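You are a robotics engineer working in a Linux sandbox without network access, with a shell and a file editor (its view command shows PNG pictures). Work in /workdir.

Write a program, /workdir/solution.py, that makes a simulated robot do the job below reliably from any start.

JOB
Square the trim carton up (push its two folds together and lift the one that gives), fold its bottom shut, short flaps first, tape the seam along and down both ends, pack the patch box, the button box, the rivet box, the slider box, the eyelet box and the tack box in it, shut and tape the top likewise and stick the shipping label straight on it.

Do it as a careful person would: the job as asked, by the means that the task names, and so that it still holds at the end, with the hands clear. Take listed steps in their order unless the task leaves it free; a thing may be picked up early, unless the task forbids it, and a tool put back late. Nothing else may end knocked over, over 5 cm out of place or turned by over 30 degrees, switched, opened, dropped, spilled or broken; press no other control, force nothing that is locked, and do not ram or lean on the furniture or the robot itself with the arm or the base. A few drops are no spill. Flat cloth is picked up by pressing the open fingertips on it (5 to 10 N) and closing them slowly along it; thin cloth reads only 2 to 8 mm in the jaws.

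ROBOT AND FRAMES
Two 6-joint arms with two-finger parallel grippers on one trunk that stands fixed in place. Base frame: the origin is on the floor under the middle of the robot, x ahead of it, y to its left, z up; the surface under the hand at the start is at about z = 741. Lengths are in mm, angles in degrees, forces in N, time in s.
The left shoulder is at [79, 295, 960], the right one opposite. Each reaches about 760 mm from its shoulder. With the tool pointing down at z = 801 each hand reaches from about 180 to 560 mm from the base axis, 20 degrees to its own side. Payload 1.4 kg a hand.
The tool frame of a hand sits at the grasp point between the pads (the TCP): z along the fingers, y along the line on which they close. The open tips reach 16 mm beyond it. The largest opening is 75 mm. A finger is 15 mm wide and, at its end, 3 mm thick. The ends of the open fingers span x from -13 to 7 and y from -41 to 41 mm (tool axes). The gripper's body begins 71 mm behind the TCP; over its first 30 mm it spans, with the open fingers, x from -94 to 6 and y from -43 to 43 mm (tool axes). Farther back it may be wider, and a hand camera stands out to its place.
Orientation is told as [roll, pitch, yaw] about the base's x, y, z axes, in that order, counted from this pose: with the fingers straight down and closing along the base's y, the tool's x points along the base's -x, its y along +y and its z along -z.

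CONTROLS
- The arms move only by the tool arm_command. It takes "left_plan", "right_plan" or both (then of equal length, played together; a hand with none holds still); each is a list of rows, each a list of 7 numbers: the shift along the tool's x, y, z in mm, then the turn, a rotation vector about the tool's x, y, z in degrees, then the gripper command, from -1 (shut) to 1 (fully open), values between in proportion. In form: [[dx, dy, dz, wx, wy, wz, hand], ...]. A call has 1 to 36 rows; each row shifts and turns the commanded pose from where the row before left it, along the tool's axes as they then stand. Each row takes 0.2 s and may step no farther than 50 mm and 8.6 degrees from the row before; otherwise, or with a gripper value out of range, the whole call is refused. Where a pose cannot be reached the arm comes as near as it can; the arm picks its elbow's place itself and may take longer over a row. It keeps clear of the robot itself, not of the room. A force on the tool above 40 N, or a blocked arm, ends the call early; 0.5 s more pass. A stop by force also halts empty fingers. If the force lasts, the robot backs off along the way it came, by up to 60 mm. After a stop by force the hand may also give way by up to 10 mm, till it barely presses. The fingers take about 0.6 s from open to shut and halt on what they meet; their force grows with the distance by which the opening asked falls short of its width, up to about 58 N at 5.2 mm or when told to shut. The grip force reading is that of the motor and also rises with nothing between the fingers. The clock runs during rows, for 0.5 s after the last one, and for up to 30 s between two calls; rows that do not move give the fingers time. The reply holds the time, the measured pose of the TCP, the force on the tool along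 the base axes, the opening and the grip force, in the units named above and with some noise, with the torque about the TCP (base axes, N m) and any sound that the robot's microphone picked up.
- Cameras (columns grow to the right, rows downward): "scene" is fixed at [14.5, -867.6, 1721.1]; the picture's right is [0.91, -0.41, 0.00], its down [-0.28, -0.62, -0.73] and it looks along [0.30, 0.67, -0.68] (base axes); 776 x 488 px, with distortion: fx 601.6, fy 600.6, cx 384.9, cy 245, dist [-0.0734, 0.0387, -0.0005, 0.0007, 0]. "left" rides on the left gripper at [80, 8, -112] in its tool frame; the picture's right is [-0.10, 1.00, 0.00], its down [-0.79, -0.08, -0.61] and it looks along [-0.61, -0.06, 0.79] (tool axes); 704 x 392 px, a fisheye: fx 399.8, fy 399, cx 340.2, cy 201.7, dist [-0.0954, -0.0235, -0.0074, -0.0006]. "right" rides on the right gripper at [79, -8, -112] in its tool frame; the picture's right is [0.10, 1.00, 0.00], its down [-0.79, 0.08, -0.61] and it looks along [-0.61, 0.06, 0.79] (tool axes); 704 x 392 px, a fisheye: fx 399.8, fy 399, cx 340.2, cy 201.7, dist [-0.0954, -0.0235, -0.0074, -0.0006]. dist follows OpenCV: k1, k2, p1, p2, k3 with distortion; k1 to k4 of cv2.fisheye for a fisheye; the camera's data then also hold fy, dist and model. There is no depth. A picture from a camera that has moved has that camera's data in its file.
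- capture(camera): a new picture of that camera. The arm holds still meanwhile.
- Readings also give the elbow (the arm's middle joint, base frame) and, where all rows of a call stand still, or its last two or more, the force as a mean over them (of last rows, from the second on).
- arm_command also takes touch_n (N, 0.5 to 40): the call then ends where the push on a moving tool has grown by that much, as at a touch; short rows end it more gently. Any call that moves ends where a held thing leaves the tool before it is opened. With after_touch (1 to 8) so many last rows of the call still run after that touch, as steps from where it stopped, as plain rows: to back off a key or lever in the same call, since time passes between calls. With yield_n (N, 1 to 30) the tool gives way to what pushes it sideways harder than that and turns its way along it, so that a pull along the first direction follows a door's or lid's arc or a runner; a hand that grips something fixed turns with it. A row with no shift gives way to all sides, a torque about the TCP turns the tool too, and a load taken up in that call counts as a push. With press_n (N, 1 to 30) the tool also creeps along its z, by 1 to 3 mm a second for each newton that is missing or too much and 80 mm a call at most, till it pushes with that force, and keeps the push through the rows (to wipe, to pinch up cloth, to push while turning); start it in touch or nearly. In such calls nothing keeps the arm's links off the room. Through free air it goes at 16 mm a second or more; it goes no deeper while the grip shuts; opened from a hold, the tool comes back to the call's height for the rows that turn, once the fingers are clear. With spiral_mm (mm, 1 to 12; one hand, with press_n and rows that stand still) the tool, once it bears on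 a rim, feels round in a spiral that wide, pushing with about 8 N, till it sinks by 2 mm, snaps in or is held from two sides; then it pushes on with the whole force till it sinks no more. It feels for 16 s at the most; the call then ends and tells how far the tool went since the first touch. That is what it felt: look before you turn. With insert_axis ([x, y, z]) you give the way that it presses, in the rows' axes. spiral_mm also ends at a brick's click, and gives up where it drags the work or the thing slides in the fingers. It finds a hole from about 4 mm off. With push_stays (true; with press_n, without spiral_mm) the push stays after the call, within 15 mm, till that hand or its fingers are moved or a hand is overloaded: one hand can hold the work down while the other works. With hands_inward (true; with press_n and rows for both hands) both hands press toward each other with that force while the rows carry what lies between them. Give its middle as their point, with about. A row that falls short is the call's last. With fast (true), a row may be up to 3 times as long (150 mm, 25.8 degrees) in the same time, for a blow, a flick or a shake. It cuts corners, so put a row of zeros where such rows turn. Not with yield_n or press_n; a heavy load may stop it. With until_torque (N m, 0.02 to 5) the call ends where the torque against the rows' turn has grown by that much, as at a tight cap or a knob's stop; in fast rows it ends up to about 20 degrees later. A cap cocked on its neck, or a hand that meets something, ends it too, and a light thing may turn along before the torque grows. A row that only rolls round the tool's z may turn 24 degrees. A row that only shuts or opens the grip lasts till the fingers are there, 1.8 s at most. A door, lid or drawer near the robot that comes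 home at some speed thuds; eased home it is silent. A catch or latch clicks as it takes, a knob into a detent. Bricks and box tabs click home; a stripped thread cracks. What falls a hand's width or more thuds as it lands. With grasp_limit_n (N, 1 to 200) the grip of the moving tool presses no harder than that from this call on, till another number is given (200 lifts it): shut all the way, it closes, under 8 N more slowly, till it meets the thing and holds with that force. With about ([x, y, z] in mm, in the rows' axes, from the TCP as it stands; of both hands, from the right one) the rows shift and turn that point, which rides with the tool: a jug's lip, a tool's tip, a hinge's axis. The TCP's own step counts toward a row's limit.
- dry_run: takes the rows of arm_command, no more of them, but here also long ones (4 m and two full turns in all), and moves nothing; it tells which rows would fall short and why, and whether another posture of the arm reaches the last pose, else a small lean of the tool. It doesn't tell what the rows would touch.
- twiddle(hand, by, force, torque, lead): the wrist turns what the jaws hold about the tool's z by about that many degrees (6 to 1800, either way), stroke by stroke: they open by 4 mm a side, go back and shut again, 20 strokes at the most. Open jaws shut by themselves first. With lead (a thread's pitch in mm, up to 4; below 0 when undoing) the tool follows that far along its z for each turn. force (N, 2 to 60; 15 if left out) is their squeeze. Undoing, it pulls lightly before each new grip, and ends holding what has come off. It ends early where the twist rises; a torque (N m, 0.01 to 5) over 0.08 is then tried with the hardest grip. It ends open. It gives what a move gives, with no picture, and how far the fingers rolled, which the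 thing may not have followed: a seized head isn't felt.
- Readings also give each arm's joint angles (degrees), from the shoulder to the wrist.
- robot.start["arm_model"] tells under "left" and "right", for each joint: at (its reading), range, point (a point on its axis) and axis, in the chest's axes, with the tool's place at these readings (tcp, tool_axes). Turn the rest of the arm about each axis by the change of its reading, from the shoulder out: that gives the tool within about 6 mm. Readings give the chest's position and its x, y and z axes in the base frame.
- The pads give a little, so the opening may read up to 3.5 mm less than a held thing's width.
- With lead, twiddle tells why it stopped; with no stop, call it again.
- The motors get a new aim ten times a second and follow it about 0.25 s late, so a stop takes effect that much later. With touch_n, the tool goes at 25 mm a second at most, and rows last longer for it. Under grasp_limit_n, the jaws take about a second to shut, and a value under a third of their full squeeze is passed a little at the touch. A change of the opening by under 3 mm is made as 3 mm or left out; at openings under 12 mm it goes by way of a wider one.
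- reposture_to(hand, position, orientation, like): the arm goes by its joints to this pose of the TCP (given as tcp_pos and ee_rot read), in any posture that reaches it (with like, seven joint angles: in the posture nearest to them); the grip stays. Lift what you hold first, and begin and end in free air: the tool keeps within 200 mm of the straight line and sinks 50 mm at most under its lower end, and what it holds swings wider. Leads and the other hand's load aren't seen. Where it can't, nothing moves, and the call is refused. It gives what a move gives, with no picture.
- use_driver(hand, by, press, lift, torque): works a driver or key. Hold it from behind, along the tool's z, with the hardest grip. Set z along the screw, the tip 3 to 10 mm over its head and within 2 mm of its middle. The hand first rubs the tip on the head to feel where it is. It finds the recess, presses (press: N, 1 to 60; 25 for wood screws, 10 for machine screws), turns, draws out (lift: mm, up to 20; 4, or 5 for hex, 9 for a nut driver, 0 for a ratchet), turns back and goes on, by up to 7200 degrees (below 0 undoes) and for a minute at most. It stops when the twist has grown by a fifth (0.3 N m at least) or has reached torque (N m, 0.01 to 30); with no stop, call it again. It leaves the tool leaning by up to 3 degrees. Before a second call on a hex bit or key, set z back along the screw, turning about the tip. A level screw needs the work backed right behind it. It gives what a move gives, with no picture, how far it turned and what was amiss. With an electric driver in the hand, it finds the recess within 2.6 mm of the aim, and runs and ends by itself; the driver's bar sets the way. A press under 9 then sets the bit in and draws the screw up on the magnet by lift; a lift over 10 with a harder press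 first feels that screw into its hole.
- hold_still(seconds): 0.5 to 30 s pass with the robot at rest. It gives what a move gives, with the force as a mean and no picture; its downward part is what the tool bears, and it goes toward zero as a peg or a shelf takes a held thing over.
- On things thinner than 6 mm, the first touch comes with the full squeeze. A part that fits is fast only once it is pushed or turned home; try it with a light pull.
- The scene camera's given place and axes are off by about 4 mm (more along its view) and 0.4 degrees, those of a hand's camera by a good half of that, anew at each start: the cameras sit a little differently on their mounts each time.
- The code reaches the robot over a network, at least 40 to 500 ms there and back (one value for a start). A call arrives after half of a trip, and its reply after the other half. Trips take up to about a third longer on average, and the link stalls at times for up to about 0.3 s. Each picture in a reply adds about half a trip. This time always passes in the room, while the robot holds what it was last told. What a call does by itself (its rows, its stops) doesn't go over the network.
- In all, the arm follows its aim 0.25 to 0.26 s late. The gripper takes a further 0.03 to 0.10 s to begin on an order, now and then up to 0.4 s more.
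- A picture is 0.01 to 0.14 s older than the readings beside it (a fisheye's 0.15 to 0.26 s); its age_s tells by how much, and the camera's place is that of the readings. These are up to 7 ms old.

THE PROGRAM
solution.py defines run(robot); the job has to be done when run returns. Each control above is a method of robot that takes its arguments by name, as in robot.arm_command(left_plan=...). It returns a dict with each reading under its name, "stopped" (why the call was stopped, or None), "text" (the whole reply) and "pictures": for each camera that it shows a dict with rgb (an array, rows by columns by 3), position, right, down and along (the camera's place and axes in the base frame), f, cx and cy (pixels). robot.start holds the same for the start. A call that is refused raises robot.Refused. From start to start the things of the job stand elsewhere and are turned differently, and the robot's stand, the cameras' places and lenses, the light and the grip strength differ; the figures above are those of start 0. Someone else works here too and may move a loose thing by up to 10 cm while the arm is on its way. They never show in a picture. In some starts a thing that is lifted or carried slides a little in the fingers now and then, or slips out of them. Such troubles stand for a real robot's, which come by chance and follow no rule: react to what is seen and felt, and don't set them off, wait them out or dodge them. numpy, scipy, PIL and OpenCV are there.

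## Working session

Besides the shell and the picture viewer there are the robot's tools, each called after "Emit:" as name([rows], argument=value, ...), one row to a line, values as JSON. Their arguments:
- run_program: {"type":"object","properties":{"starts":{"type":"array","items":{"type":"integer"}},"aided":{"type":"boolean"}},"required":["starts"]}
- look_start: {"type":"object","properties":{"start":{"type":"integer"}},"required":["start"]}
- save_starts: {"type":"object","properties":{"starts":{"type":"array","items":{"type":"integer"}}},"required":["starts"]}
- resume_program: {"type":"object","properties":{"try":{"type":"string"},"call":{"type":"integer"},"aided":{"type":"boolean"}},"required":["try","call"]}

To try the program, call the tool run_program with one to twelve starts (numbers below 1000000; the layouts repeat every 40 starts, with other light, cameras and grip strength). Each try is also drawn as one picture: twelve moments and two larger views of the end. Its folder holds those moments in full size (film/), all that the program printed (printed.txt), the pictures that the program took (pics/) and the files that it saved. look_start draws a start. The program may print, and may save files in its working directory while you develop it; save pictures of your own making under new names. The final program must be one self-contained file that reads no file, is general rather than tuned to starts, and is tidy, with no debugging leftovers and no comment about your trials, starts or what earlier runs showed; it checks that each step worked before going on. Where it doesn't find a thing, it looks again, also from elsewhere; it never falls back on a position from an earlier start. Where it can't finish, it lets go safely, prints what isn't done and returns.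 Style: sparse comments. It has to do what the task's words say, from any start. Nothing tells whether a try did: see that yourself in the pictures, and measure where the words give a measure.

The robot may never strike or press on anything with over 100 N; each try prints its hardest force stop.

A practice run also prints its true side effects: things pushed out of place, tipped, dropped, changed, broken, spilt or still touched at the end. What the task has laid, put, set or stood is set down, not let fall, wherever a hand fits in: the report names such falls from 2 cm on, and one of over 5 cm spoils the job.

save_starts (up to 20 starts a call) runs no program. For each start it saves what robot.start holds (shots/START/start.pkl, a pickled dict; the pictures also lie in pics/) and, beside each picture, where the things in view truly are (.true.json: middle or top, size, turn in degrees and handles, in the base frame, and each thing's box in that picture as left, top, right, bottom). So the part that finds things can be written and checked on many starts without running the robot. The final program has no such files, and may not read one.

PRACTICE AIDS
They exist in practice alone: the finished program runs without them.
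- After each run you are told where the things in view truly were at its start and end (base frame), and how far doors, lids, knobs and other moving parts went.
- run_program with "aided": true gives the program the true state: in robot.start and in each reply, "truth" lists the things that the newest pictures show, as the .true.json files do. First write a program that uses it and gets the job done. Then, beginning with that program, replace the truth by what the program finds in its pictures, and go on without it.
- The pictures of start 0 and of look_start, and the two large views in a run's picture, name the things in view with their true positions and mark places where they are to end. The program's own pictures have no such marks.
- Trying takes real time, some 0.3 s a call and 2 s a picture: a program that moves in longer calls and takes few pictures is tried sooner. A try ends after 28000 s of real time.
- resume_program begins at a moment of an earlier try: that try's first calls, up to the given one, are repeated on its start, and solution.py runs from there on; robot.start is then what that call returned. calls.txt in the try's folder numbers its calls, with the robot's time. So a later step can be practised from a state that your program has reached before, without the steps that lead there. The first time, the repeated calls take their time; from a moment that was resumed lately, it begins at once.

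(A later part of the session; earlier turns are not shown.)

Emit:
resume_program(try="126_start231", call=616, aided=true)

```text
start 231: the program ran to its end; ended at 1399 s after 94 calls; force stops 0; side effects: none; picture: runs/130_start231/film.png
truly, at the start (base frame, mm): trim carton middle [521.0, -119.0, 743.0], turned -94.0 degrees; patch box middle [496.0, 110.0, 758.0], turned 171.0 degrees; trim carton inside top [477.0, -116.0, 829.0], turned -94.0 degrees; button box middle [629.0, 94.0, 757.0], turned 53.0 degrees; rivet box middle [365.0, 122.0, 755.0], turned -84.0 degrees; slider box middle [581.0, 261.0, 755.0], turned -51.0 degrees; eyelet box middle [724.0, 194.0, 754.0], turned -103.0 degrees; tack box middle [465.0, 274.0, 754.0], turned -113.0 degrees; shipping label middle [550.0, -509.0, 815.0], turned -86.0 degrees; trim carton front bottom flap middle [427.0, -113.0, 743.0], turned to 0.0 degrees (shut 90.0, open 0.0); trim carton left bottom flap middle [434.0, -78.0, 750.0], turned to 0.0 degrees (shut 90.0, open 0.0); trim carton back bottom flap middle [416.0, -282.0, 753.0], turned to 0.0 degrees (shut 90.0, open 0.0); trim carton left wall middle [523.0, -84.0, 750.0], turned to 2.0 degrees (shut 90.0, open 0.0); trim carton right bottom flap middle [417.0, -318.0, 746.0], turned to -0.0 degrees (shut 90.0, open 0.0); trim carton back wall middle [509.0, -289.0, 753.0], turned to 178.0 degrees (shut 90.0, open 0.0); trim carton right wall middle [507.0, -324.0, 746.0], turned to 2.0 degrees (shut 90.0, open 0.0)
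truly, at the end (base frame, mm): trim carton middle [472.0, 22.0, 793.0], turned -37.0 degrees; shipping label middle [550.0, -509.0, 815.0], turned -86.0 degrees; trim carton back top flap middle [398.0, -86.0, 844.0], turned to 90.3 degrees (shut 90.0, open 0.0); trim carton left top flap middle [360.0, 0.0, 836.0], turned to 95.9 degrees (shut 90.0, open 0.0); trim carton back wall middle [372.0, -121.0, 793.0], turned to 92.3 degrees (shut 90.0, open 0.0); trim carton left wall middle [325.0, 24.0, 793.0], turned to 87.7 degrees (shut 90.0, open 0.0); trim carton front top flap middle [446.0, -13.0, 844.0], turned to 90.4 degrees (shut 90.0, open 0.0); trim carton right top flap middle [484.0, -98.0, 836.0], turned to 96.1 degrees (shut 90.0, open 0.0); trim carton right wall middle [519.0, -123.0, 793.0], turned to 87.7 degrees (shut 90.0, open 0.0); trim carton front bottom flap middle [446.0, -13.0, 743.0], turned to 90.0 degrees (shut 90.0, open 0.0); red tape gun middle [387.0, -461.0, 770.0], turned 44.0 degrees
truly, parts that move: trim carton front bottom flap turns from 90 (shut) to 0 (open) degrees: 0 at the start, 0 to 90 on the way, 90 at the end; trim carton left bottom flap turns from 90 (shut) to 0 (open) degrees: 0 at the start, 0 to 0 on the way, 0 at the end; trim carton back bottom flap turns from 90 (shut) to 0 (open) degrees: 0 at the start, 0 to 0 on the way, 0 at the end; trim carton left wall turns from 90 (shut) to 0 (open) degrees: 2 at the start, 2 to 87.7 on the way, 87.7 at the end; trim carton right bottom flap turns from 90 (shut) to 0 (open) degrees: -0 at the start, -0 to 93.6 on the way, 93.6 at the end; trim carton back wall turns from 90 (shut) to 0 (open) degrees: 178 at the start, 92.3 to 178 on the way, 92.3 at the end; trim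 carton right wall turns from 90 (shut) to 0 (open) degrees: 2 at the start, 2 to 87.7 on the way, 87.7 at the end; trim carton left top flap turns from 90 (shut) to 0 (open) degrees: 95.9 at the start, 95.9 to 95.9 on the way, 95.9 at the end
```

```bash
cd /workdir; cut -c1-170 runs/130_start231/log.txt | grep -v "look_for>" | grep -v "^#[0-9]* roll (" | head -60
```

```text
rest 355,-495,769 45.00000000000001
4,6,54 -132,11,18 right off -2,1,-2
   #104 ['right'] rows 6 right q 4,20,0,82,18,45,-20 sent-read 3,6,53 w 21.8 by step>see_roller>travel
#105 roller False sup 0
#105 TROUBLE the tape gun has turned in the fingers step:2684>see_roller:1965
   #106 ['left'] rows 4 right q 4,20,0,82,18,45,-20 sent-read 3,6,53 w 21.8 by recover>let_go>go
   #107 ['left'] rows 4 right q 4,20,0,82,18,45,-20 sent-read 3,6,53 w 21.8 by recover>let_go>go
   #108 ['right'] rows 4 right q 4,27,0,56,38,45,-20 sent-read 2,3,36 w 21.8 by let_go>put_back>go
   #109 ['right'] rows 36 right q -38,17,0,99,60,70,94 sent-read 5,6,19 w 21.8 by let_go>put_back>travel
   #110 ['right'] rows 13 right q -56,30,0,111,40,64,76 sent-read -9,1,-12 w 21.8 by let_go>put_back>go
   #111 ['right'] rows 4 right q -57,36,0,111,35,65,76 sent-read -14,2,-28 w 21.7 by let_go>put_back>go
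   #112 ['right'] rows 3 right q -57,36,0,111,35,66,76 sent-read 2,-2,5 w 36.7 by recover>let_go>go
   #113 ['right'] rows 4 right q -60,32,0,106,47,66,72 sent-read -1,-2,5 w 36.7 by recover>let_go>go
   #114 ['left', 'right'] rows 28 right q 34,-10,0,95,70,83,-18 sent-read -2,-1,3 w 74.8 by recover>watch>travel
   #117 ['left', 'right'] rows 9 right q 15,-24,0,80,76,95,-52 sent-read -1,-1,3 w 74.8 by recover>watch>travel
#119 watch C 422,-50,794 yaw 52 up 0,0,100 sh 93 fl 54,95,55,95|90,95,90,95 e 0,-1,1 -0.4 sh 0 fl 1,-1,2,-1 sup 29,-1,167
#134 search tape gun
#134 gun room 36 sup 50,70,162
#136 gun 376,-496,769 44 e 3,1,0 0.3 tilt 1 sup 32,100,21
#139 gun 377,-495,769 45 e 5,1,0 0.7 tilt 1 sup 38,100,19
#148 roller 0,-2,7 sup 95
#148 over the seam at -137,2,32 F 0,1,1 w 21.8 lean -4
  KEY #175 heard snap
#181 low way 0
#188 gun 380,-491,769 44 e 3,0,0 -0.3 tilt 1 sup 32,100,22
#191 watch C 422,-52,794 yaw 52 up 0,0,100 sh 93 fl 89,95,90,95|90,95,90,95 e 0,-2,1 -0.5 sh 1 fl -1,-1,0,-1 sup 38,0,76
#193 end
#194 bare 0.0 sup 39,39,39,37
#196 end sup 39,39,39,37
#197 bare 0.0 sup 31,33,32,32
None
```

```bash
cd /workdir && export OMP_NUM_THREADS=1; ./allmock.sh "5 22" && ./report.sh "5 22"; python3 final.py; cp solution.py old/final_131.py; cp -r src old/src_131; S=3 NOMOCK=1 python3 mk.py t1.py
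```

```text
-- 5: mock ok  sh3 400,-95,747 0 room 22,0 
-- 22: mock ok  sh3 370,-20,747 0 room 17,-36 
unused: [] dev: []
2436 lines; longest 167
```

Emit:
run_program(starts=[240,241,242,243,244,245,246,247,248,249], aided=true)

```text
start 240: the program ran to its end; ended at 1444 s after 706 calls; force stops 0; side effects: none; picture: runs/131_start240/film.png
truly, at the start (base frame, mm): trim carton middle [466.0, -51.0, 743.0], turned -84.0 degrees; patch box middle [420.0, 376.0, 758.0], turned -73.0 degrees; trim carton inside top [422.0, -55.0, 829.0], turned -84.0 degrees; button box middle [430.0, 225.0, 757.0], turned -72.0 degrees; rivet box middle [296.0, 271.0, 755.0], turned 54.0 degrees; slider box middle [338.0, 183.0, 755.0], turned -52.0 degrees; eyelet box middle [531.0, 209.0, 754.0], turned -103.0 degrees; tack box middle [624.0, 232.0, 754.0], turned -42.0 degrees; shipping label middle [613.0, -339.0, 815.0], turned -113.0 degrees; trim carton front bottom flap middle [373.0, -60.0, 743.0], turned to 0.0 degrees (shut 90.0, open 0.0); trim carton left bottom flap middle [373.0, -25.0, 750.0], turned to 0.0 degrees (shut 90.0, open 0.0); trim carton back bottom flap middle [391.0, -229.0, 753.0], turned to 0.0 degrees (shut 90.0, open 0.0); trim carton left wall middle [463.0, -16.0, 750.0], turned to 2.0 degrees (shut 90.0, open 0.0); trim carton right bottom flap middle [398.0, -264.0, 746.0], turned to -0.0 degrees (shut 90.0, open 0.0); trim carton back wall middle [484.0, -219.0, 753.0], turned to 178.0 degrees (shut 90.0, open 0.0); trim carton left top flap middle [552.0, -6.0, 750.0], turned to 0.0 degrees (shut 90.0, open 0.0)
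truly, at the end (base frame, mm): trim carton middle [504.0, -16.0, 793.0], turned -104.0 degrees; shipping label middle [379.0, 13.0, 846.0], turned -14.0 degrees; trim carton right top flap middle [399.0, -75.0, 836.0], turned to 95.7 degrees (shut 90.0, open 0.0); trim carton back top flap middle [376.0, 9.0, 844.0], turned to 90.3 degrees (shut 90.0, open 0.0); trim carton left top flap middle [439.0, 78.0, 837.0], turned to 94.7 degrees (shut 90.0, open 0.0); trim carton right wall middle [390.0, -117.0, 793.0], turned to 87.7 degrees (shut 90.0, open 0.0); trim carton back wall middle [334.0, 19.0, 793.0], turned to 92.3 degrees (shut 90.0, open 0.0); trim carton front top flap middle [462.0, -6.0, 844.0], turned to 90.3 degrees (shut 90.0, open 0.0); trim carton left wall middle [447.0, 120.0, 793.0], turned to 87.7 degrees (shut 90.0, open 0.0); trim carton front bottom flap middle [462.0, -6.0, 743.0], turned to 90.0 degrees (shut 90.0, open 0.0)
truly, parts that move: trim carton front bottom flap turns from 90 (shut) to 0 (open) degrees: 0 at the start, -1.5 to 90.4 on the way, 90 at the end; trim carton left bottom flap turns from 90 (shut) to 0 (open) degrees: 0 at the start, 0 to 162.9 on the way, 91.6 at the end; trim carton back bottom flap turns from 90 (shut) to 0 (open) degrees: 0 at the start, 0 to 90.5 on the way, 90 at the end; trim carton left wall turns from 90 (shut) to 0 (open) degrees: 2 at the start, 2 to 135 on the way, 87.7 at the end; trim carton right bottom flap turns from 90 (shut) to 0 (open) degrees: -0 at the start, -0 to 160.9 on the way, 89.7 at the end; trim carton back wall turns from 90 (shut) to 0 (open) degrees: 178 at the start, 45 to 178 on the way, 92.3 at the end; trim carton left top flap turns from 90 (shut) to 0 (open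) degrees: 0 at the start, 0 to 162.6 on the way, 94.7 at the end; trim carton right wall turns from 90 (shut) to 0 (open) degrees: 2 at the start, 2 to 135 on the way, 87.7 at the end

start 241: the program ran to its end; ended at 1459 s after 689 calls; force stops 0; side effects: none; picture: runs/131_start241/film.png
truly, at the start (base frame, mm): trim carton middle [342.0, -19.0, 743.0], turned -97.0 degrees; patch box middle [456.0, 438.0, 758.0], turned -52.0 degrees; trim carton inside top [298.0, -14.0, 829.0], turned -97.0 degrees; button box middle [512.0, 243.0, 757.0], turned -115.0 degrees; rivet box middle [247.0, 388.0, 755.0], turned -45.0 degrees; slider box middle [533.0, 341.0, 755.0], turned -175.0 degrees; eyelet box middle [378.0, 281.0, 754.0], turned -123.0 degrees; tack box middle [584.0, -9.0, 754.0], turned 135.0 degrees; shipping label middle [567.0, -272.0, 815.0], turned -91.0 degrees; trim carton left bottom flap middle [257.0, 26.0, 750.0], turned to 0.0 degrees (shut 90.0, open 0.0); trim carton front bottom flap middle [249.0, -8.0, 743.0], turned to 0.0 degrees (shut 90.0, open 0.0); trim carton left wall middle [347.0, 16.0, 750.0], turned to 2.0 degrees (shut 90.0, open 0.0); trim carton back bottom flap middle [229.0, -177.0, 753.0], turned to 0.0 degrees (shut 90.0, open 0.0); trim carton back wall middle [322.0, -188.0, 753.0], turned to 178.0 degrees (shut 90.0, open 0.0); trim carton left top flap middle [436.0, 5.0, 750.0], turned to 0.0 degrees (shut 90.0, open 0.0); trim carton front top flap middle [436.0, -30.0, 743.0], turned to 0.0 degrees (shut 90.0, open 0.0)
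truly, at the end (base frame, mm): trim carton middle [505.0, -16.0, 793.0], turned -104.0 degrees; shipping label middle [374.0, 13.0, 846.0], turned -13.0 degrees; trim carton right top flap middle [400.0, -74.0, 836.0], turned to 95.3 degrees (shut 90.0, open 0.0); trim carton back top flap middle [377.0, 9.0, 844.0], turned to 90.3 degrees (shut 90.0, open 0.0); trim carton left top flap middle [440.0, 78.0, 837.0], turned to 93.7 degrees (shut 90.0, open 0.0); trim carton right wall middle [391.0, -117.0, 793.0], turned to 87.7 degrees (shut 90.0, open 0.0); trim carton back wall middle [335.0, 19.0, 793.0], turned to 92.3 degrees (shut 90.0, open 0.0); trim carton front top flap middle [463.0, -5.0, 844.0], turned to 90.2 degrees (shut 90.0, open 0.0); trim carton left wall middle [449.0, 120.0, 793.0], turned to 87.7 degrees (shut 90.0, open 0.0)
truly, parts that move: trim carton left bottom flap turns from 90 (shut) to 0 (open) degrees: 0 at the start, 0 to 162.8 on the way, 91.7 at the end; trim carton front bottom flap turns from 90 (shut) to 0 (open) degrees: 0 at the start, -0.8 to 90.4 on the way, 90 at the end; trim carton left wall turns from 90 (shut) to 0 (open) degrees: 2 at the start, 2 to 135 on the way, 87.7 at the end; trim carton back bottom flap turns from 90 (shut) to 0 (open) degrees: 0 at the start, 0 to 90.5 on the way, 90 at the end; trim carton back wall turns from 90 (shut) to 0 (open) degrees: 178 at the start, 45 to 178 on the way, 92.3 at the end; trim carton left top flap turns from 90 (shut) to 0 (open) degrees: 0 at the start, 0 to 160.5 on the way, 93.7 at the end; trim carton front top flap turns from 90 (shut) to 0 (open) degrees: 0 at the start, 0 to 90.4 on the way, 90.2 at the end; trim carton back top flap turns from 90 (shut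) to 0 (open) degrees: 0 at the start, -0.6 to 90.4 on the way, 90.3 at the end

start 242: the program ran to its end; ended at 1679 s after 756 calls; force stops 0; side effects: none; picture: runs/131_start242/film.png
truly, at the start (base frame, mm): trim carton middle [453.0, 23.0, 743.0], turned -85.0 degrees; patch box middle [511.0, 215.0, 758.0], turned 114.0 degrees; trim carton inside top [408.0, 19.0, 829.0], turned -85.0 degrees; button box middle [377.0, 221.0, 757.0], turned -176.0 degrees; rivet box middle [315.0, 308.0, 755.0], turned 86.0 degrees; slider box middle [503.0, 320.0, 755.0], turned -102.0 degrees; eyelet box middle [622.0, 213.0, 754.0], turned -16.0 degrees; tack box middle [385.0, 351.0, 754.0], turned -140.0 degrees; shipping label middle [538.0, -352.0, 815.0], turned -94.0 degrees; trim carton front bottom flap middle [359.0, 15.0, 743.0], turned to 0.0 degrees (shut 90.0, open 0.0); trim carton left bottom flap middle [360.0, 51.0, 750.0], turned to 0.0 degrees (shut 90.0, open 0.0); trim carton back bottom flap middle [373.0, -154.0, 753.0], turned to 0.0 degrees (shut 90.0, open 0.0); trim carton right bottom flap middle [379.0, -189.0, 746.0], turned to -0.0 degrees (shut 90.0, open 0.0); trim carton left wall middle [450.0, 58.0, 750.0], turned to 2.0 degrees (shut 90.0, open 0.0); trim carton back wall middle [466.0, -146.0, 753.0], turned to 178.0 degrees (shut 90.0, open 0.0); trim carton right wall middle [469.0, -182.0, 746.0], turned to 2.0 degrees (shut 90.0, open 0.0)
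truly, at the end (base frame, mm): trim carton middle [504.0, -16.0, 793.0], turned -103.0 degrees; shipping label middle [377.0, 12.0, 846.0], turned -12.0 degrees; trim carton right top flap middle [399.0, -76.0, 835.0], turned to 96.4 degrees (shut 90.0, open 0.0); trim carton back top flap middle [375.0, 8.0, 844.0], turned to 90.3 degrees (shut 90.0, open 0.0); trim carton left top flap middle [438.0, 77.0, 835.0], turned to 96.3 degrees (shut 90.0, open 0.0); trim carton right wall middle [390.0, -118.0, 793.0], turned to 87.7 degrees (shut 90.0, open 0.0); trim carton back wall middle [333.0, 18.0, 793.0], turned to 92.3 degrees (shut 90.0, open 0.0); trim carton left wall middle [447.0, 120.0, 793.0], turned to 87.7 degrees (shut 90.0, open 0.0); trim carton front top flap middle [462.0, -6.0, 844.0], turned to 90.3 degrees (shut 90.0, open 0.0); trim carton left bottom flap middle [438.0, 77.0, 748.0], turned to 91.1 degrees (shut 90.0, open 0.0)
truly, parts that move: trim carton front bottom flap turns from 90 (shut) to 0 (open) degrees: 0 at the start, -0.8 to 90.5 on the way, 90 at the end; trim carton left bottom flap turns from 90 (shut) to 0 (open) degrees: 0 at the start, 0 to 164.5 on the way, 91.1 at the end; trim carton back bottom flap turns from 90 (shut) to 0 (open) degrees: 0 at the start, -1.4 to 90.5 on the way, 90 at the end; trim carton right bottom flap turns from 90 (shut) to 0 (open) degrees: -0 at the start, -0 to 160.9 on the way, 94.2 at the end; trim carton left wall turns from 90 (shut) to 0 (open) degrees: 2 at the start, 2 to 135 on the way, 87.7 at the end; trim carton back wall turns from 90 (shut) to 0 (open) degrees: 178 at the start, 45 to 178 on the way, 92.3 at the end; trim carton right wall turns from 90 (shut) to 0 (open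) degrees: 2 at the start, 2 to 135 on the way, 87.7 at the end; trim carton back top flap turns from 90 (shut) to 0 (open) degrees: 0 at the start, -1.1 to 90.5 on the way, 90.3 at the end

start 243: the program ran to its end; ended at 1344 s after 720 calls; force stops 0; side effects: none; picture: runs/131_start243/film.png
truly, at the start (base frame, mm): trim carton middle [462.0, -82.0, 743.0], turned -87.0 degrees; patch box middle [710.0, 221.0, 758.0], turned -60.0 degrees; trim carton inside top [417.0, -84.0, 829.0], turned -87.0 degrees; button box middle [416.0, 364.0, 757.0], turned 39.0 degrees; rivet box middle [369.0, 121.0, 755.0], turned -10.0 degrees; slider box middle [369.0, 206.0, 755.0], turned -163.0 degrees; eyelet box middle [551.0, 203.0, 754.0], turned 8.0 degrees; tack box middle [584.0, 285.0, 754.0], turned -96.0 degrees; shipping label middle [643.0, -463.0, 815.0], turned -63.0 degrees; trim carton front bottom flap middle [368.0, -87.0, 743.0], turned to 0.0 degrees (shut 90.0, open 0.0); trim carton left bottom flap middle [370.0, -52.0, 750.0], turned to 0.0 degrees (shut 90.0, open 0.0); trim carton back bottom flap middle [377.0, -257.0, 753.0], turned to 0.0 degrees (shut 90.0, open 0.0); trim carton left wall middle [460.0, -47.0, 750.0], turned to 2.0 degrees (shut 90.0, open 0.0); trim carton right bottom flap middle [383.0, -291.0, 746.0], turned to -0.0 degrees (shut 90.0, open 0.0); trim carton back wall middle [471.0, -252.0, 753.0], turned to 178.0 degrees (shut 90.0, open 0.0); trim carton right wall middle [473.0, -287.0, 746.0], turned to 2.0 degrees (shut 90.0, open 0.0)
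truly, at the end (base frame, mm): trim carton middle [508.0, -16.0, 793.0], turned -103.0 degrees; shipping label middle [377.0, 14.0, 846.0], turned -12.0 degrees; trim carton right top flap middle [403.0, -76.0, 835.0], turned to 96.6 degrees (shut 90.0, open 0.0); trim carton back top flap middle [379.0, 8.0, 844.0], turned to 90.3 degrees (shut 90.0, open 0.0); trim carton left top flap middle [442.0, 77.0, 838.0], turned to 92.5 degrees (shut 90.0, open 0.0); trim carton right wall middle [395.0, -118.0, 793.0], turned to 87.7 degrees (shut 90.0, open 0.0); trim carton back wall middle [337.0, 17.0, 793.0], turned to 92.3 degrees (shut 90.0, open 0.0); trim carton front top flap middle [466.0, -6.0, 844.0], turned to 90.2 degrees (shut 90.0, open 0.0); trim carton left wall middle [450.0, 120.0, 793.0], turned to 87.7 degrees (shut 90.0, open 0.0); trim carton front bottom flap middle [466.0, -6.0, 743.0], turned to 90.0 degrees (shut 90.0, open 0.0)
truly, parts that move: trim carton front bottom flap turns from 90 (shut) to 0 (open) degrees: 0 at the start, -1.4 to 90.5 on the way, 90 at the end; trim carton left bottom flap turns from 90 (shut) to 0 (open) degrees: 0 at the start, 0 to 170 on the way, 94 at the end; trim carton back bottom flap turns from 90 (shut) to 0 (open) degrees: 0 at the start, 0 to 90.4 on the way, 90 at the end; trim carton left wall turns from 90 (shut) to 0 (open) degrees: 2 at the start, 2 to 135 on the way, 87.7 at the end; trim carton right bottom flap turns from 90 (shut) to 0 (open) degrees: -0 at the start, -0 to 159.8 on the way, 93.2 at the end; trim carton back wall turns from 90 (shut) to 0 (open) degrees: 178 at the start, 45 to 178 on the way, 92.3 at the end; trim carton right wall turns from 90 (shut) to 0 (open) degrees: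 2 at the start, 2 to 135 on the way, 87.7 at the end; trim carton left top flap turns from 90 (shut) to 0 (open) degrees: 0 at the start, 0 to 160.9 on the way, 92.5 at the end

start 244: the program ran to its end; ended at 1390 s after 716 calls; force stops 0; side effects: none; picture: runs/131_start244/film.png
truly, at the start (base frame, mm): trim carton middle [383.0, -156.0, 743.0], turned -87.0 degrees; patch box middle [352.0, 107.0, 758.0], turned -91.0 degrees; trim carton inside top [339.0, -159.0, 829.0], turned -87.0 degrees; button box middle [420.0, 200.0, 757.0], turned 48.0 degrees; rivet box middle [263.0, 120.0, 755.0], turned 94.0 degrees; slider box middle [604.0, 83.0, 755.0], turned -53.0 degrees; eyelet box middle [646.0, 258.0, 754.0], turned -143.0 degrees; tack box middle [450.0, 108.0, 754.0], turned 40.0 degrees; shipping label middle [528.0, -514.0, 815.0], turned -80.0 degrees; trim carton left bottom flap middle [292.0, -126.0, 750.0], turned to 0.0 degrees (shut 90.0, open 0.0); trim carton front bottom flap middle [289.0, -161.0, 743.0], turned to 0.0 degrees (shut 90.0, open 0.0); trim carton left wall middle [381.0, -121.0, 750.0], turned to 2.0 degrees (shut 90.0, open 0.0); trim carton left top flap middle [471.0, -117.0, 750.0], turned to 0.0 degrees (shut 90.0, open 0.0); trim carton back bottom flap middle [298.0, -331.0, 753.0], turned to 0.0 degrees (shut 90.0, open 0.0); trim carton front top flap middle [477.0, -152.0, 743.0], turned to 0.0 degrees (shut 90.0, open 0.0); trim carton back wall middle [391.0, -326.0, 753.0], turned to 178.0 degrees (shut 90.0, open 0.0)
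truly, at the end (base frame, mm): trim carton middle [504.0, -19.0, 793.0], turned -105.0 degrees; shipping label middle [373.0, 12.0, 846.0], turned -14.0 degrees; trim carton right top flap middle [397.0, -76.0, 835.0], turned to 97.0 degrees (shut 90.0, open 0.0); trim carton back top flap middle [376.0, 8.0, 844.0], turned to 90.3 degrees (shut 90.0, open 0.0); trim carton left top flap middle [441.0, 76.0, 837.0], turned to 94.2 degrees (shut 90.0, open 0.0); trim carton right wall middle [388.0, -118.0, 793.0], turned to 87.7 degrees (shut 90.0, open 0.0); trim carton back wall middle [334.0, 19.0, 793.0], turned to 92.3 degrees (shut 90.0, open 0.0); trim carton front top flap middle [462.0, -8.0, 844.0], turned to 90.3 degrees (shut 90.0, open 0.0); trim carton left wall middle [450.0, 118.0, 793.0], turned to 87.7 degrees (shut 90.0, open 0.0); trim carton front bottom flap middle [462.0, -8.0, 743.0], turned to 90.0 degrees (shut 90.0, open 0.0)
truly, parts that move: trim carton left bottom flap turns from 90 (shut) to 0 (open) degrees: 0 at the start, 0 to 163 on the way, 89.7 at the end; trim carton front bottom flap turns from 90 (shut) to 0 (open) degrees: 0 at the start, -3.9 to 90.4 on the way, 90 at the end; trim carton left wall turns from 90 (shut) to 0 (open) degrees: 2 at the start, 2 to 135 on the way, 87.7 at the end; trim carton left top flap turns from 90 (shut) to 0 (open) degrees: 0 at the start, 0 to 162.3 on the way, 94.2 at the end; trim carton back bottom flap turns from 90 (shut) to 0 (open) degrees: 0 at the start, -1.2 to 90.5 on the way, 90 at the end; trim carton front top flap turns from 90 (shut) to 0 (open) degrees: 0 at the start, 0 to 90.4 on the way, 90.3 at the end; trim carton back wall turns from 90 (shut) to 0 (open) degrees: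 178 at the start, 45 to 178 on the way, 92.3 at the end; trim carton back top flap turns from 90 (shut) to 0 (open) degrees: 0 at the start, -1.7 to 90.5 on the way, 90.3 at the end

start 245: the program ran to its end; ended at 999 s after 446 calls; force stops 0; side effects: none; picture: runs/131_start245/film.png
truly, at the start (base frame, mm): trim carton middle [466.0, 71.0, 743.0], turned -88.0 degrees; patch box middle [614.0, 432.0, 758.0], turned -42.0 degrees; trim carton inside top [421.0, 69.0, 829.0], turned -88.0 degrees; button box middle [502.0, 502.0, 757.0], turned -113.0 degrees; rivet box middle [321.0, 325.0, 755.0], turned 88.0 degrees; slider box middle [412.0, 406.0, 755.0], turned 147.0 degrees; eyelet box middle [521.0, 358.0, 754.0], turned -137.0 degrees; tack box middle [708.0, 171.0, 754.0], turned 140.0 degrees; shipping label middle [582.0, -309.0, 815.0], turned -83.0 degrees; trim carton back bottom flap middle [378.0, -102.0, 753.0], turned to 0.0 degrees (shut 90.0, open 0.0); trim carton front bottom flap middle [372.0, 68.0, 743.0], turned to 0.0 degrees (shut 90.0, open 0.0); trim carton left bottom flap middle [375.0, 103.0, 750.0], turned to 0.0 degrees (shut 90.0, open 0.0); trim carton back wall middle [472.0, -99.0, 753.0], turned to 178.0 degrees (shut 90.0, open 0.0); trim carton left wall middle [465.0, 106.0, 750.0], turned to 2.0 degrees (shut 90.0, open 0.0); trim carton back top flap middle [565.0, -96.0, 753.0], turned to 0.0 degrees (shut 90.0, open 0.0); trim carton front top flap middle [560.0, 74.0, 743.0], turned to 0.0 degrees (shut 90.0, open 0.0)
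truly, at the end (base frame, mm): patch box middle [368.0, 500.0, 765.0], turned 30.0 degrees; button box middle [501.0, 501.0, 757.0], turned -112.0 degrees; rivet box middle [321.0, 325.0, 755.0], turned 88.0 degrees; slider box middle [412.0, 406.0, 755.0], turned 147.0 degrees; eyelet box middle [521.0, 358.0, 754.0], turned -137.0 degrees; shipping label middle [582.0, -309.0, 815.0], turned -83.0 degrees; red tape gun middle [369.0, -464.0, 769.0], turned 44.0 degrees; trim carton left wall middle [421.0, 152.0, 793.0], turned to 87.7 degrees (shut 90.0, open 0.0); trim carton left top flap middle [421.0, 151.0, 883.0], turned to 0.5 degrees (shut 90.0, open 0.0); trim carton back wall middle [305.0, 54.0, 793.0], turned to 92.3 degrees (shut 90.0, open 0.0); trim carton back top flap middle [305.0, 54.0, 887.0], turned to -0.5 degrees (shut 90.0, open 0.0); spool dish middle [385.0, -950.0, 745.0], turned -90.0 degrees; trim carton back bottom flap middle [347.0, 42.0, 743.0], turned to 90.3 degrees (shut 90.0, open 0.0)
truly, parts that move: trim carton back bottom flap turns from 90 (shut) to 0 (open) degrees: 0 at the start, 0 to 90.4 on the way, 90.3 at the end; trim carton front bottom flap turns from 90 (shut) to 0 (open) degrees: 0 at the start, -0.8 to 90.5 on the way, 90.3 at the end; trim carton left bottom flap turns from 90 (shut) to 0 (open) degrees: 0 at the start, 0 to 166.7 on the way, 94.7 at the end; trim carton back wall turns from 90 (shut) to 0 (open) degrees: 178 at the start, 45 to 178 on the way, 92.3 at the end; trim carton left wall turns from 90 (shut) to 0 (open) degrees: 2 at the start, 2 to 135 on the way, 87.7 at the end; trim carton back top flap turns from 90 (shut) to 0 (open) degrees: 0 at the start, -1.4 to 1.9 on the way, -0.5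 at the end; trim carton front top flap turns from 90 (shut) to 0 (open) degrees: 0 at the start, 0 to 4.8 on the way, 1.1 at the end; trim carton left top flap turns from 90 (shut) to 0 (open) degrees: 0 at the start, 0 to 0.6 on the way, 0.5 at the end

start 246: the program ran to its end; ended at 1240 s after 611 calls; force stops 0; side effects: none; picture: runs/131_start246/film.png
truly, at the start (base frame, mm): trim carton middle [462.0, -83.0, 743.0], turned -113.0 degrees; patch box middle [575.0, 169.0, 758.0], turned 164.0 degrees; trim carton inside top [421.0, -66.0, 829.0], turned -113.0 degrees; button box middle [389.0, 138.0, 757.0], turned 0.0 degrees; rivet box middle [449.0, 224.0, 755.0], turned -52.0 degrees; slider box middle [294.0, 305.0, 755.0], turned 178.0 degrees; eyelet box middle [591.0, 302.0, 754.0], turned 178.0 degrees; tack box middle [679.0, 185.0, 754.0], turned 3.0 degrees; shipping label middle [523.0, -462.0, 815.0], turned -88.0 degrees; trim carton front bottom flap middle [376.0, -47.0, 743.0], turned to 0.0 degrees (shut 90.0, open 0.0); trim carton left bottom flap middle [393.0, -16.0, 750.0], turned to 0.0 degrees (shut 90.0, open 0.0); trim carton back bottom flap middle [309.0, -203.0, 753.0], turned to 0.0 degrees (shut 90.0, open 0.0); trim carton left wall middle [476.0, -51.0, 750.0], turned to 2.0 degrees (shut 90.0, open 0.0); trim carton right bottom flap middle [299.0, -237.0, 746.0], turned to -0.0 degrees (shut 90.0, open 0.0); trim carton back wall middle [396.0, -240.0, 753.0], turned to 178.0 degrees (shut 90.0, open 0.0); trim carton right wall middle [382.0, -272.0, 746.0], turned to 2.0 degrees (shut 90.0, open 0.0)
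truly, at the end (base frame, mm): trim carton middle [474.0, 10.0, 793.0], turned -105.0 degrees; slider box middle [362.0, 35.0, 794.0], turned 76.0 degrees; eyelet box middle [423.0, 18.0, 825.0], turned 76.0 degrees; tack box middle [436.0, 365.0, 760.0], turned 31.0 degrees; shipping label middle [523.0, -462.0, 815.0], turned -88.0 degrees; trim carton left top flap middle [422.0, 146.0, 883.0], turned to 0.8 degrees (shut 90.0, open 0.0); trim carton left wall middle [422.0, 147.0, 793.0], turned to 87.8 degrees (shut 90.0, open 0.0); trim carton left bottom flap middle [412.0, 105.0, 748.0], turned to 91.3 degrees (shut 90.0, open 0.0); trim carton back top flap middle [305.0, 49.0, 887.0], turned to -0.4 degrees (shut 90.0, open 0.0); red tape gun middle [360.0, -453.0, 769.0], turned 55.0 degrees; trim carton back wall middle [305.0, 49.0, 793.0], turned to 92.2 degrees (shut 90.0, open 0.0); trim carton front top flap middle [474.0, 10.0, 887.0], turned to 0.7 degrees (shut 90.0, open 0.0); trim carton front bottom flap middle [433.0, 21.0, 743.0], turned to 90.3 degrees (shut 90.0, open 0.0); barb box middle [508.0, 785.0, 753.0], turned -94.0 degrees
truly, parts that move: trim carton front bottom flap turns from 90 (shut) to 0 (open) degrees: 0 at the start, -0.7 to 90.4 on the way, 90.3 at the end; trim carton left bottom flap turns from 90 (shut) to 0 (open) degrees: 0 at the start, 0 to 161.9 on the way, 91.3 at the end; trim carton back bottom flap turns from 90 (shut) to 0 (open) degrees: 0 at the start, -2.1 to 90.5 on the way, 90.3 at the end; trim carton left wall turns from 90 (shut) to 0 (open) degrees: 2 at the start, 2 to 135 on the way, 87.8 at the end; trim carton right bottom flap turns from 90 (shut) to 0 (open) degrees: -0 at the start, -0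 to 161.8 on the way, 91.2 at the end; trim carton back wall turns from 90 (shut) to 0 (open) degrees: 178 at the start, 45 to 178 on the way, 92.2 at the end; trim carton right wall turns from 90 (shut) to 0 (open) degrees: 2 at the start, 2 to 135 on the way, 87.8 at the end; trim carton left top flap turns from 90 (shut) to 0 (open) degrees: 0 at the start, 0 to 0.8 on the way, 0.8 at the end

start 247: the program ran to its end; ended at 1654 s after 713 calls; force stops 0; side effects: none; picture: runs/131_start247/film.png
truly, at the start (base frame, mm): trim carton middle [406.0, -35.0, 743.0], turned -93.0 degrees; patch box middle [633.0, 15.0, 759.0], turned -124.0 degrees; trim carton inside top [361.0, -33.0, 829.0], turned -93.0 degrees; button box middle [359.0, 185.0, 757.0], turned 148.0 degrees; rivet box middle [633.0, 206.0, 755.0], turned -108.0 degrees; slider box middle [594.0, 301.0, 755.0], turned -48.0 degrees; eyelet box middle [635.0, -131.0, 754.0], turned 81.0 degrees; tack box middle [361.0, 346.0, 754.0], turned 72.0 degrees; shipping label middle [516.0, -414.0, 815.0], turned -85.0 degrees; trim carton front bottom flap middle [312.0, -30.0, 743.0], turned to 0.0 degrees (shut 90.0, open 0.0); trim carton back bottom flap middle [305.0, -200.0, 753.0], turned to 0.0 degrees (shut 90.0, open 0.0); trim carton left bottom flap middle [318.0, 5.0, 750.0], turned to 0.0 degrees (shut 90.0, open 0.0); trim carton back wall middle [398.0, -204.0, 753.0], turned to 178.0 degrees (shut 90.0, open 0.0); trim carton left wall middle [408.0, 1.0, 750.0], turned to 2.0 degrees (shut 90.0, open 0.0); trim carton front top flap middle [500.0, -39.0, 743.0], turned to 0.0 degrees (shut 90.0, open 0.0); trim carton back top flap middle [492.0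, -208.0, 753.0], turned to 0.0 degrees (shut 90.0, open 0.0)
truly, at the end (base frame, mm): trim carton middle [505.0, -17.0, 793.0], turned -105.0 degrees; shipping label middle [378.0, 14.0, 846.0], turned -14.0 degrees; trim carton right top flap middle [398.0, -74.0, 835.0], turned to 96.7 degrees (shut 90.0, open 0.0); trim carton back top flap middle [377.0, 10.0, 844.0], turned to 90.3 degrees (shut 90.0, open 0.0); trim carton left top flap middle [441.0, 78.0, 836.0], turned to 95.6 degrees (shut 90.0, open 0.0); trim carton right wall middle [389.0, -116.0, 793.0], turned to 87.7 degrees (shut 90.0, open 0.0); trim carton back wall middle [335.0, 21.0, 793.0], turned to 92.3 degrees (shut 90.0, open 0.0); trim carton left wall middle [450.0, 120.0, 793.0], turned to 87.7 degrees (shut 90.0, open 0.0); trim carton front top flap middle [463.0, -6.0, 844.0], turned to 90.3 degrees (shut 90.0, open 0.0); trim carton front bottom flap middle [463.0, -6.0, 743.0], turned to 90.0 degrees (shut 90.0, open 0.0)
truly, parts that move: trim carton front bottom flap turns from 90 (shut) to 0 (open) degrees: 0 at the start, -1.2 to 90.6 on the way, 90 at the end; trim carton back bottom flap turns from 90 (shut) to 0 (open) degrees: 0 at the start, 0 to 90.4 on the way, 90 at the end; trim carton left bottom flap turns from 90 (shut) to 0 (open) degrees: 0 at the start, 0 to 169.8 on the way, 96.8 at the end; trim carton back wall turns from 90 (shut) to 0 (open) degrees: 178 at the start, 45 to 178 on the way, 92.3 at the end; trim carton left wall turns from 90 (shut) to 0 (open) degrees: 2 at the start, 2 to 135 on the way, 87.7 at the end; trim carton front top flap turns from 90 (shut) to 0 (open) degrees: 0 at the start, 0 to 90.4 on the way, 90.3 at the end;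 trim carton back top flap turns from 90 (shut) to 0 (open) degrees: 0 at the start, -1.2 to 90.5 on the way, 90.3 at the end; trim carton left top flap turns from 90 (shut) to 0 (open) degrees: 0 at the start, 0 to 162.1 on the way, 95.6 at the end

start 248: the program ran to its end; ended at 1492 s after 747 calls; force stops 0; side effects: none; picture: runs/131_start248/film.png
truly, at the start (base frame, mm): trim carton middle [328.0, -55.0, 743.0], turned -86.0 degrees; patch box middle [538.0, 180.0, 758.0], turned -111.0 degrees; trim carton inside top [284.0, -58.0, 829.0], turned -86.0 degrees; button box middle [229.0, 138.0, 758.0], turned 151.0 degrees; rivet box middle [507.0, 343.0, 755.0], turned -122.0 degrees; slider box middle [345.0, 192.0, 755.0], turned 60.0 degrees; eyelet box middle [276.0, 301.0, 754.0], turned -40.0 degrees; tack box middle [565.0, -18.0, 755.0], turned 16.0 degrees; shipping label middle [450.0, -415.0, 815.0], turned -90.0 degrees; trim carton back wall middle [339.0, -224.0, 753.0], turned to 178.0 degrees (shut 90.0, open 0.0); trim carton left wall middle [326.0, -20.0, 750.0], turned to 2.0 degrees (shut 90.0, open 0.0); trim carton front bottom flap middle [235.0, -61.0, 743.0], turned to 0.0 degrees (shut 90.0, open 0.0); trim carton back bottom flap middle [245.0, -230.0, 753.0], turned to 0.0 degrees (shut 90.0, open 0.0); trim carton left bottom flap middle [237.0, -25.0, 750.0], turned to 0.0 degrees (shut 90.0, open 0.0); trim carton front top flap middle [422.0, -49.0, 743.0], turned to 0.0 degrees (shut 90.0, open 0.0); trim carton right wall middle [341.0, -260.0, 746.0], turned to 2.0 degrees (shut 90.0, open 0.0)
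truly, at the end (base frame, mm): trim carton middle [510.0, -17.0, 793.0], turned -102.0 degrees; shipping label middle [382.0, 4.0, 846.0], turned -12.0 degrees; trim carton right top flap middle [407.0, -80.0, 836.0], turned to 95.4 degrees (shut 90.0, open 0.0); trim carton back top flap middle [381.0, 3.0, 844.0], turned to 90.3 degrees (shut 90.0, open 0.0); trim carton right wall middle [400.0, -122.0, 793.0], turned to 87.7 degrees (shut 90.0, open 0.0); trim carton left top flap middle [442.0, 74.0, 838.0], turned to 93.5 degrees (shut 90.0, open 0.0); trim carton front top flap middle [468.0, -8.0, 844.0], turned to 90.2 degrees (shut 90.0, open 0.0); trim carton back wall middle [339.0, 12.0, 793.0], turned to 92.3 degrees (shut 90.0, open 0.0); trim carton left wall middle [450.0, 117.0, 793.0], turned to 87.7 degrees (shut 90.0, open 0.0); label feeder middle [511.0, -415.0, 777.0], turned -90.0 degrees
truly, parts that move: trim carton back wall turns from 90 (shut) to 0 (open) degrees: 178 at the start, 45 to 178 on the way, 92.3 at the end; trim carton left wall turns from 90 (shut) to 0 (open) degrees: 2 at the start, 2 to 135 on the way, 87.7 at the end; trim carton front bottom flap turns from 90 (shut) to 0 (open) degrees: 0 at the start, -1.7 to 90.4 on the way, 90 at the end; trim carton back bottom flap turns from 90 (shut) to 0 (open) degrees: 0 at the start, -2.5 to 90.5 on the way, 90 at the end; trim carton left bottom flap turns from 90 (shut) to 0 (open) degrees: 0 at the start, 0 to 164.3 on the way, 92.1 at the end; trim carton front top flap turns from 90 (shut) to 0 (open) degrees: 0 at the start, 0 to 90.4 on the way, 90.2 at the end; trim carton right wall turns from 90 (shut) to 0 (open) degrees: 2 at the start, 2 to 135 on the way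, 87.7 at the end; trim carton left top flap turns from 90 (shut) to 0 (open) degrees: 0 at the start, 0 to 161.6 on the way, 93.5 at the end

start 249: the program ran to its end; ended at 1561 s after 703 calls; force stops 0; side effects: none; picture: runs/131_start249/film.png
truly, at the start (base frame, mm): trim carton middle [369.0, -14.0, 743.0], turned -104.0 degrees; patch box middle [495.0, 460.0, 758.0], turned 147.0 degrees; trim carton inside top [326.0, -3.0, 829.0], turned -104.0 degrees; button box middle [303.0, 292.0, 757.0], turned 35.0 degrees; rivet box middle [440.0, 270.0, 755.0], turned 159.0 degrees; slider box middle [338.0, 199.0, 756.0], turned -100.0 degrees; eyelet box middle [248.0, 182.0, 755.0], turned -26.0 degrees; tack box middle [582.0, -1.0, 754.0], turned 1.0 degrees; shipping label middle [571.0, -299.0, 815.0], turned -116.0 degrees; trim carton front bottom flap middle [278.0, 9.0, 743.0], turned to 0.0 degrees (shut 90.0, open 0.0); trim carton left bottom flap middle [291.0, 42.0, 750.0], turned to 0.0 degrees (shut 90.0, open 0.0); trim carton left wall middle [378.0, 20.0, 750.0], turned to 2.0 degrees (shut 90.0, open 0.0); trim carton back bottom flap middle [236.0, -155.0, 753.0], turned to 0.0 degrees (shut 90.0, open 0.0); trim carton back wall middle [327.0, -179.0, 753.0], turned to 178.0 degrees (shut 90.0, open 0.0); trim carton right bottom flap middle [231.0, -190.0, 746.0], turned to -0.0 degrees (shut 90.0, open 0.0); trim carton right wall middle [318.0, -213.0, 746.0], turned to 2.0 degrees (shut 90.0, open 0.0)
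truly, at the end (base frame, mm): trim carton middle [504.0, -19.0, 793.0], turned -105.0 degrees; shipping label middle [376.0, 13.0, 846.0], turned -14.0 degrees; trim carton right top flap middle [397.0, -75.0, 836.0], turned to 96.1 degrees (shut 90.0, open 0.0); trim carton back top flap middle [377.0, 10.0, 844.0], turned to 90.3 degrees (shut 90.0, open 0.0); trim carton left top flap middle [442.0, 77.0, 836.0], turned to 95.7 degrees (shut 90.0, open 0.0); trim carton right wall middle [387.0, -116.0, 793.0], turned to 87.7 degrees (shut 90.0, open 0.0); trim carton back wall middle [335.0, 21.0, 793.0], turned to 92.3 degrees (shut 90.0, open 0.0); trim carton front top flap middle [463.0, -7.0, 844.0], turned to 90.3 degrees (shut 90.0, open 0.0); trim carton left wall middle [452.0, 119.0, 793.0], turned to 87.7 degrees (shut 90.0, open 0.0)
truly, parts that move: trim carton front bottom flap turns from 90 (shut) to 0 (open) degrees: 0 at the start, -1.8 to 90.5 on the way, 90 at the end; trim carton left bottom flap turns from 90 (shut) to 0 (open) degrees: 0 at the start, 0 to 162.2 on the way, 91.2 at the end; trim carton left wall turns from 90 (shut) to 0 (open) degrees: 2 at the start, 2 to 135 on the way, 87.7 at the end; trim carton back bottom flap turns from 90 (shut) to 0 (open) degrees: 0 at the start, -2.1 to 90.3 on the way, 90 at the end; trim carton back wall turns from 90 (shut) to 0 (open) degrees: 178 at the start, 45 to 178 on the way, 92.3 at the end; trim carton right bottom flap turns from 90 (shut) to 0 (open) degrees: -0 at the start, -0 to 161.7 on the way, 94.4 at the end; trim carton right wall turns from 90 (shut) to 0 (open) degrees: 2 at the start, 2 to 135 on the way, 87.7 at the end; trim carton front top flap turns from 90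 (shut) to 0 (open) degrees: 0 at the start, 0 to 90.4 on the way, 90.3 at the end
```

```bash
cd /workdir; N=10 ./sm.sh 131 | grep -v "held thing left the tool" | cut -c1-200
```

```text
-- 131_start240: == 20 press the label down: call 700, t=1432 (real 53)
-- 131_start241: == 20 press the label down: call 683, t=1444 (real 53)
-- 131_start242: == 20 press the label down: call 750, t=1664 (real 53)
#52 TROUBLE the patch box is not where it was make_room>clear_work_area>shift_one>pick>grasp>see_box_again>see_box:2070
-- 131_start243: == 20 press the label down: call 714, t=1334 (real 51)
#69 TROUBLE the eyelet box is not where it was make_room>clear_work_area>shift_one>pick>grasp>see_box_again>see_box:2070
  KEY #616 heard rip, snap, rip
  KEY #617 heard snap, rip
-- 131_start244: == 20 press the label down: call 710, t=1378 (real 50)
-- 131_start245: == 8 turn the carton over: call 309, t=690 (real 80)
#332 TROUBLE a held thing slipped out of the fingers pack>free>shift_one>travel>play:400
#375 TROUBLE the patch box lies otherwise than planned for pack>lay_flat>grasp:2106
#383 TROUBLE the patch box lies otherwise than planned for pack>pick>grasp:2106
#393 TROUBLE the patch box lies otherwise than planned for pack>lay_flat>grasp:2106
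#401 TROUBLE the patch box lies otherwise than planned for pack>pick>grasp:2106
#411 TROUBLE the patch box lies otherwise than planned for pack>lay_flat>grasp:2106
#419 TROUBLE the patch box lies otherwise than planned for pack>pick>grasp:2106
#429 TROUBLE the patch box lies otherwise than planned for pack>lay_flat>grasp:2106
-- 131_start246: == 13 pack the eyelet box: call 471, t=959 (real 55)
#39 TROUBLE the button box is not where it was make_room>clear_work_area>shift_one>pick>grasp>see_box_again>see_box:2070
#481 TROUBLE a held thing slipped out of the fingers pack>free>shift_one>pick>go>play:400
#526 TROUBLE a held thing slipped out of the fingers pack>put_in>travel>play:400
#561 TROUBLE the tack box lies otherwise than planned for pack>lay_flat>grasp:2106
#569 TROUBLE the tack box lies otherwise than planned for pack>pick>grasp:2106
#575 TROUBLE the tack box lies otherwise than planned for pack>lay_flat>grasp:2106
#583 TROUBLE the tack box lies otherwise than planned for pack>pick>grasp:2106
#589 TROUBLE the tack box lies otherwise than planned for pack>lay_flat>grasp:2106
-- 131_start247: == 20 press the label down: call 707, t=1638 (real 55)
#87 TROUBLE a held thing slipped out of the fingers make_room>clear_work_area>shift_one>travel>play:400
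-- 131_start248: == 20 press the label down: call 741, t=1480 (real 54)
#257 TROUBLE the tape gun has turned in the fingers tape>see_roller:1965
-- 131_start249: == 20 press the label down: call 697, t=1546 (real 57)
```

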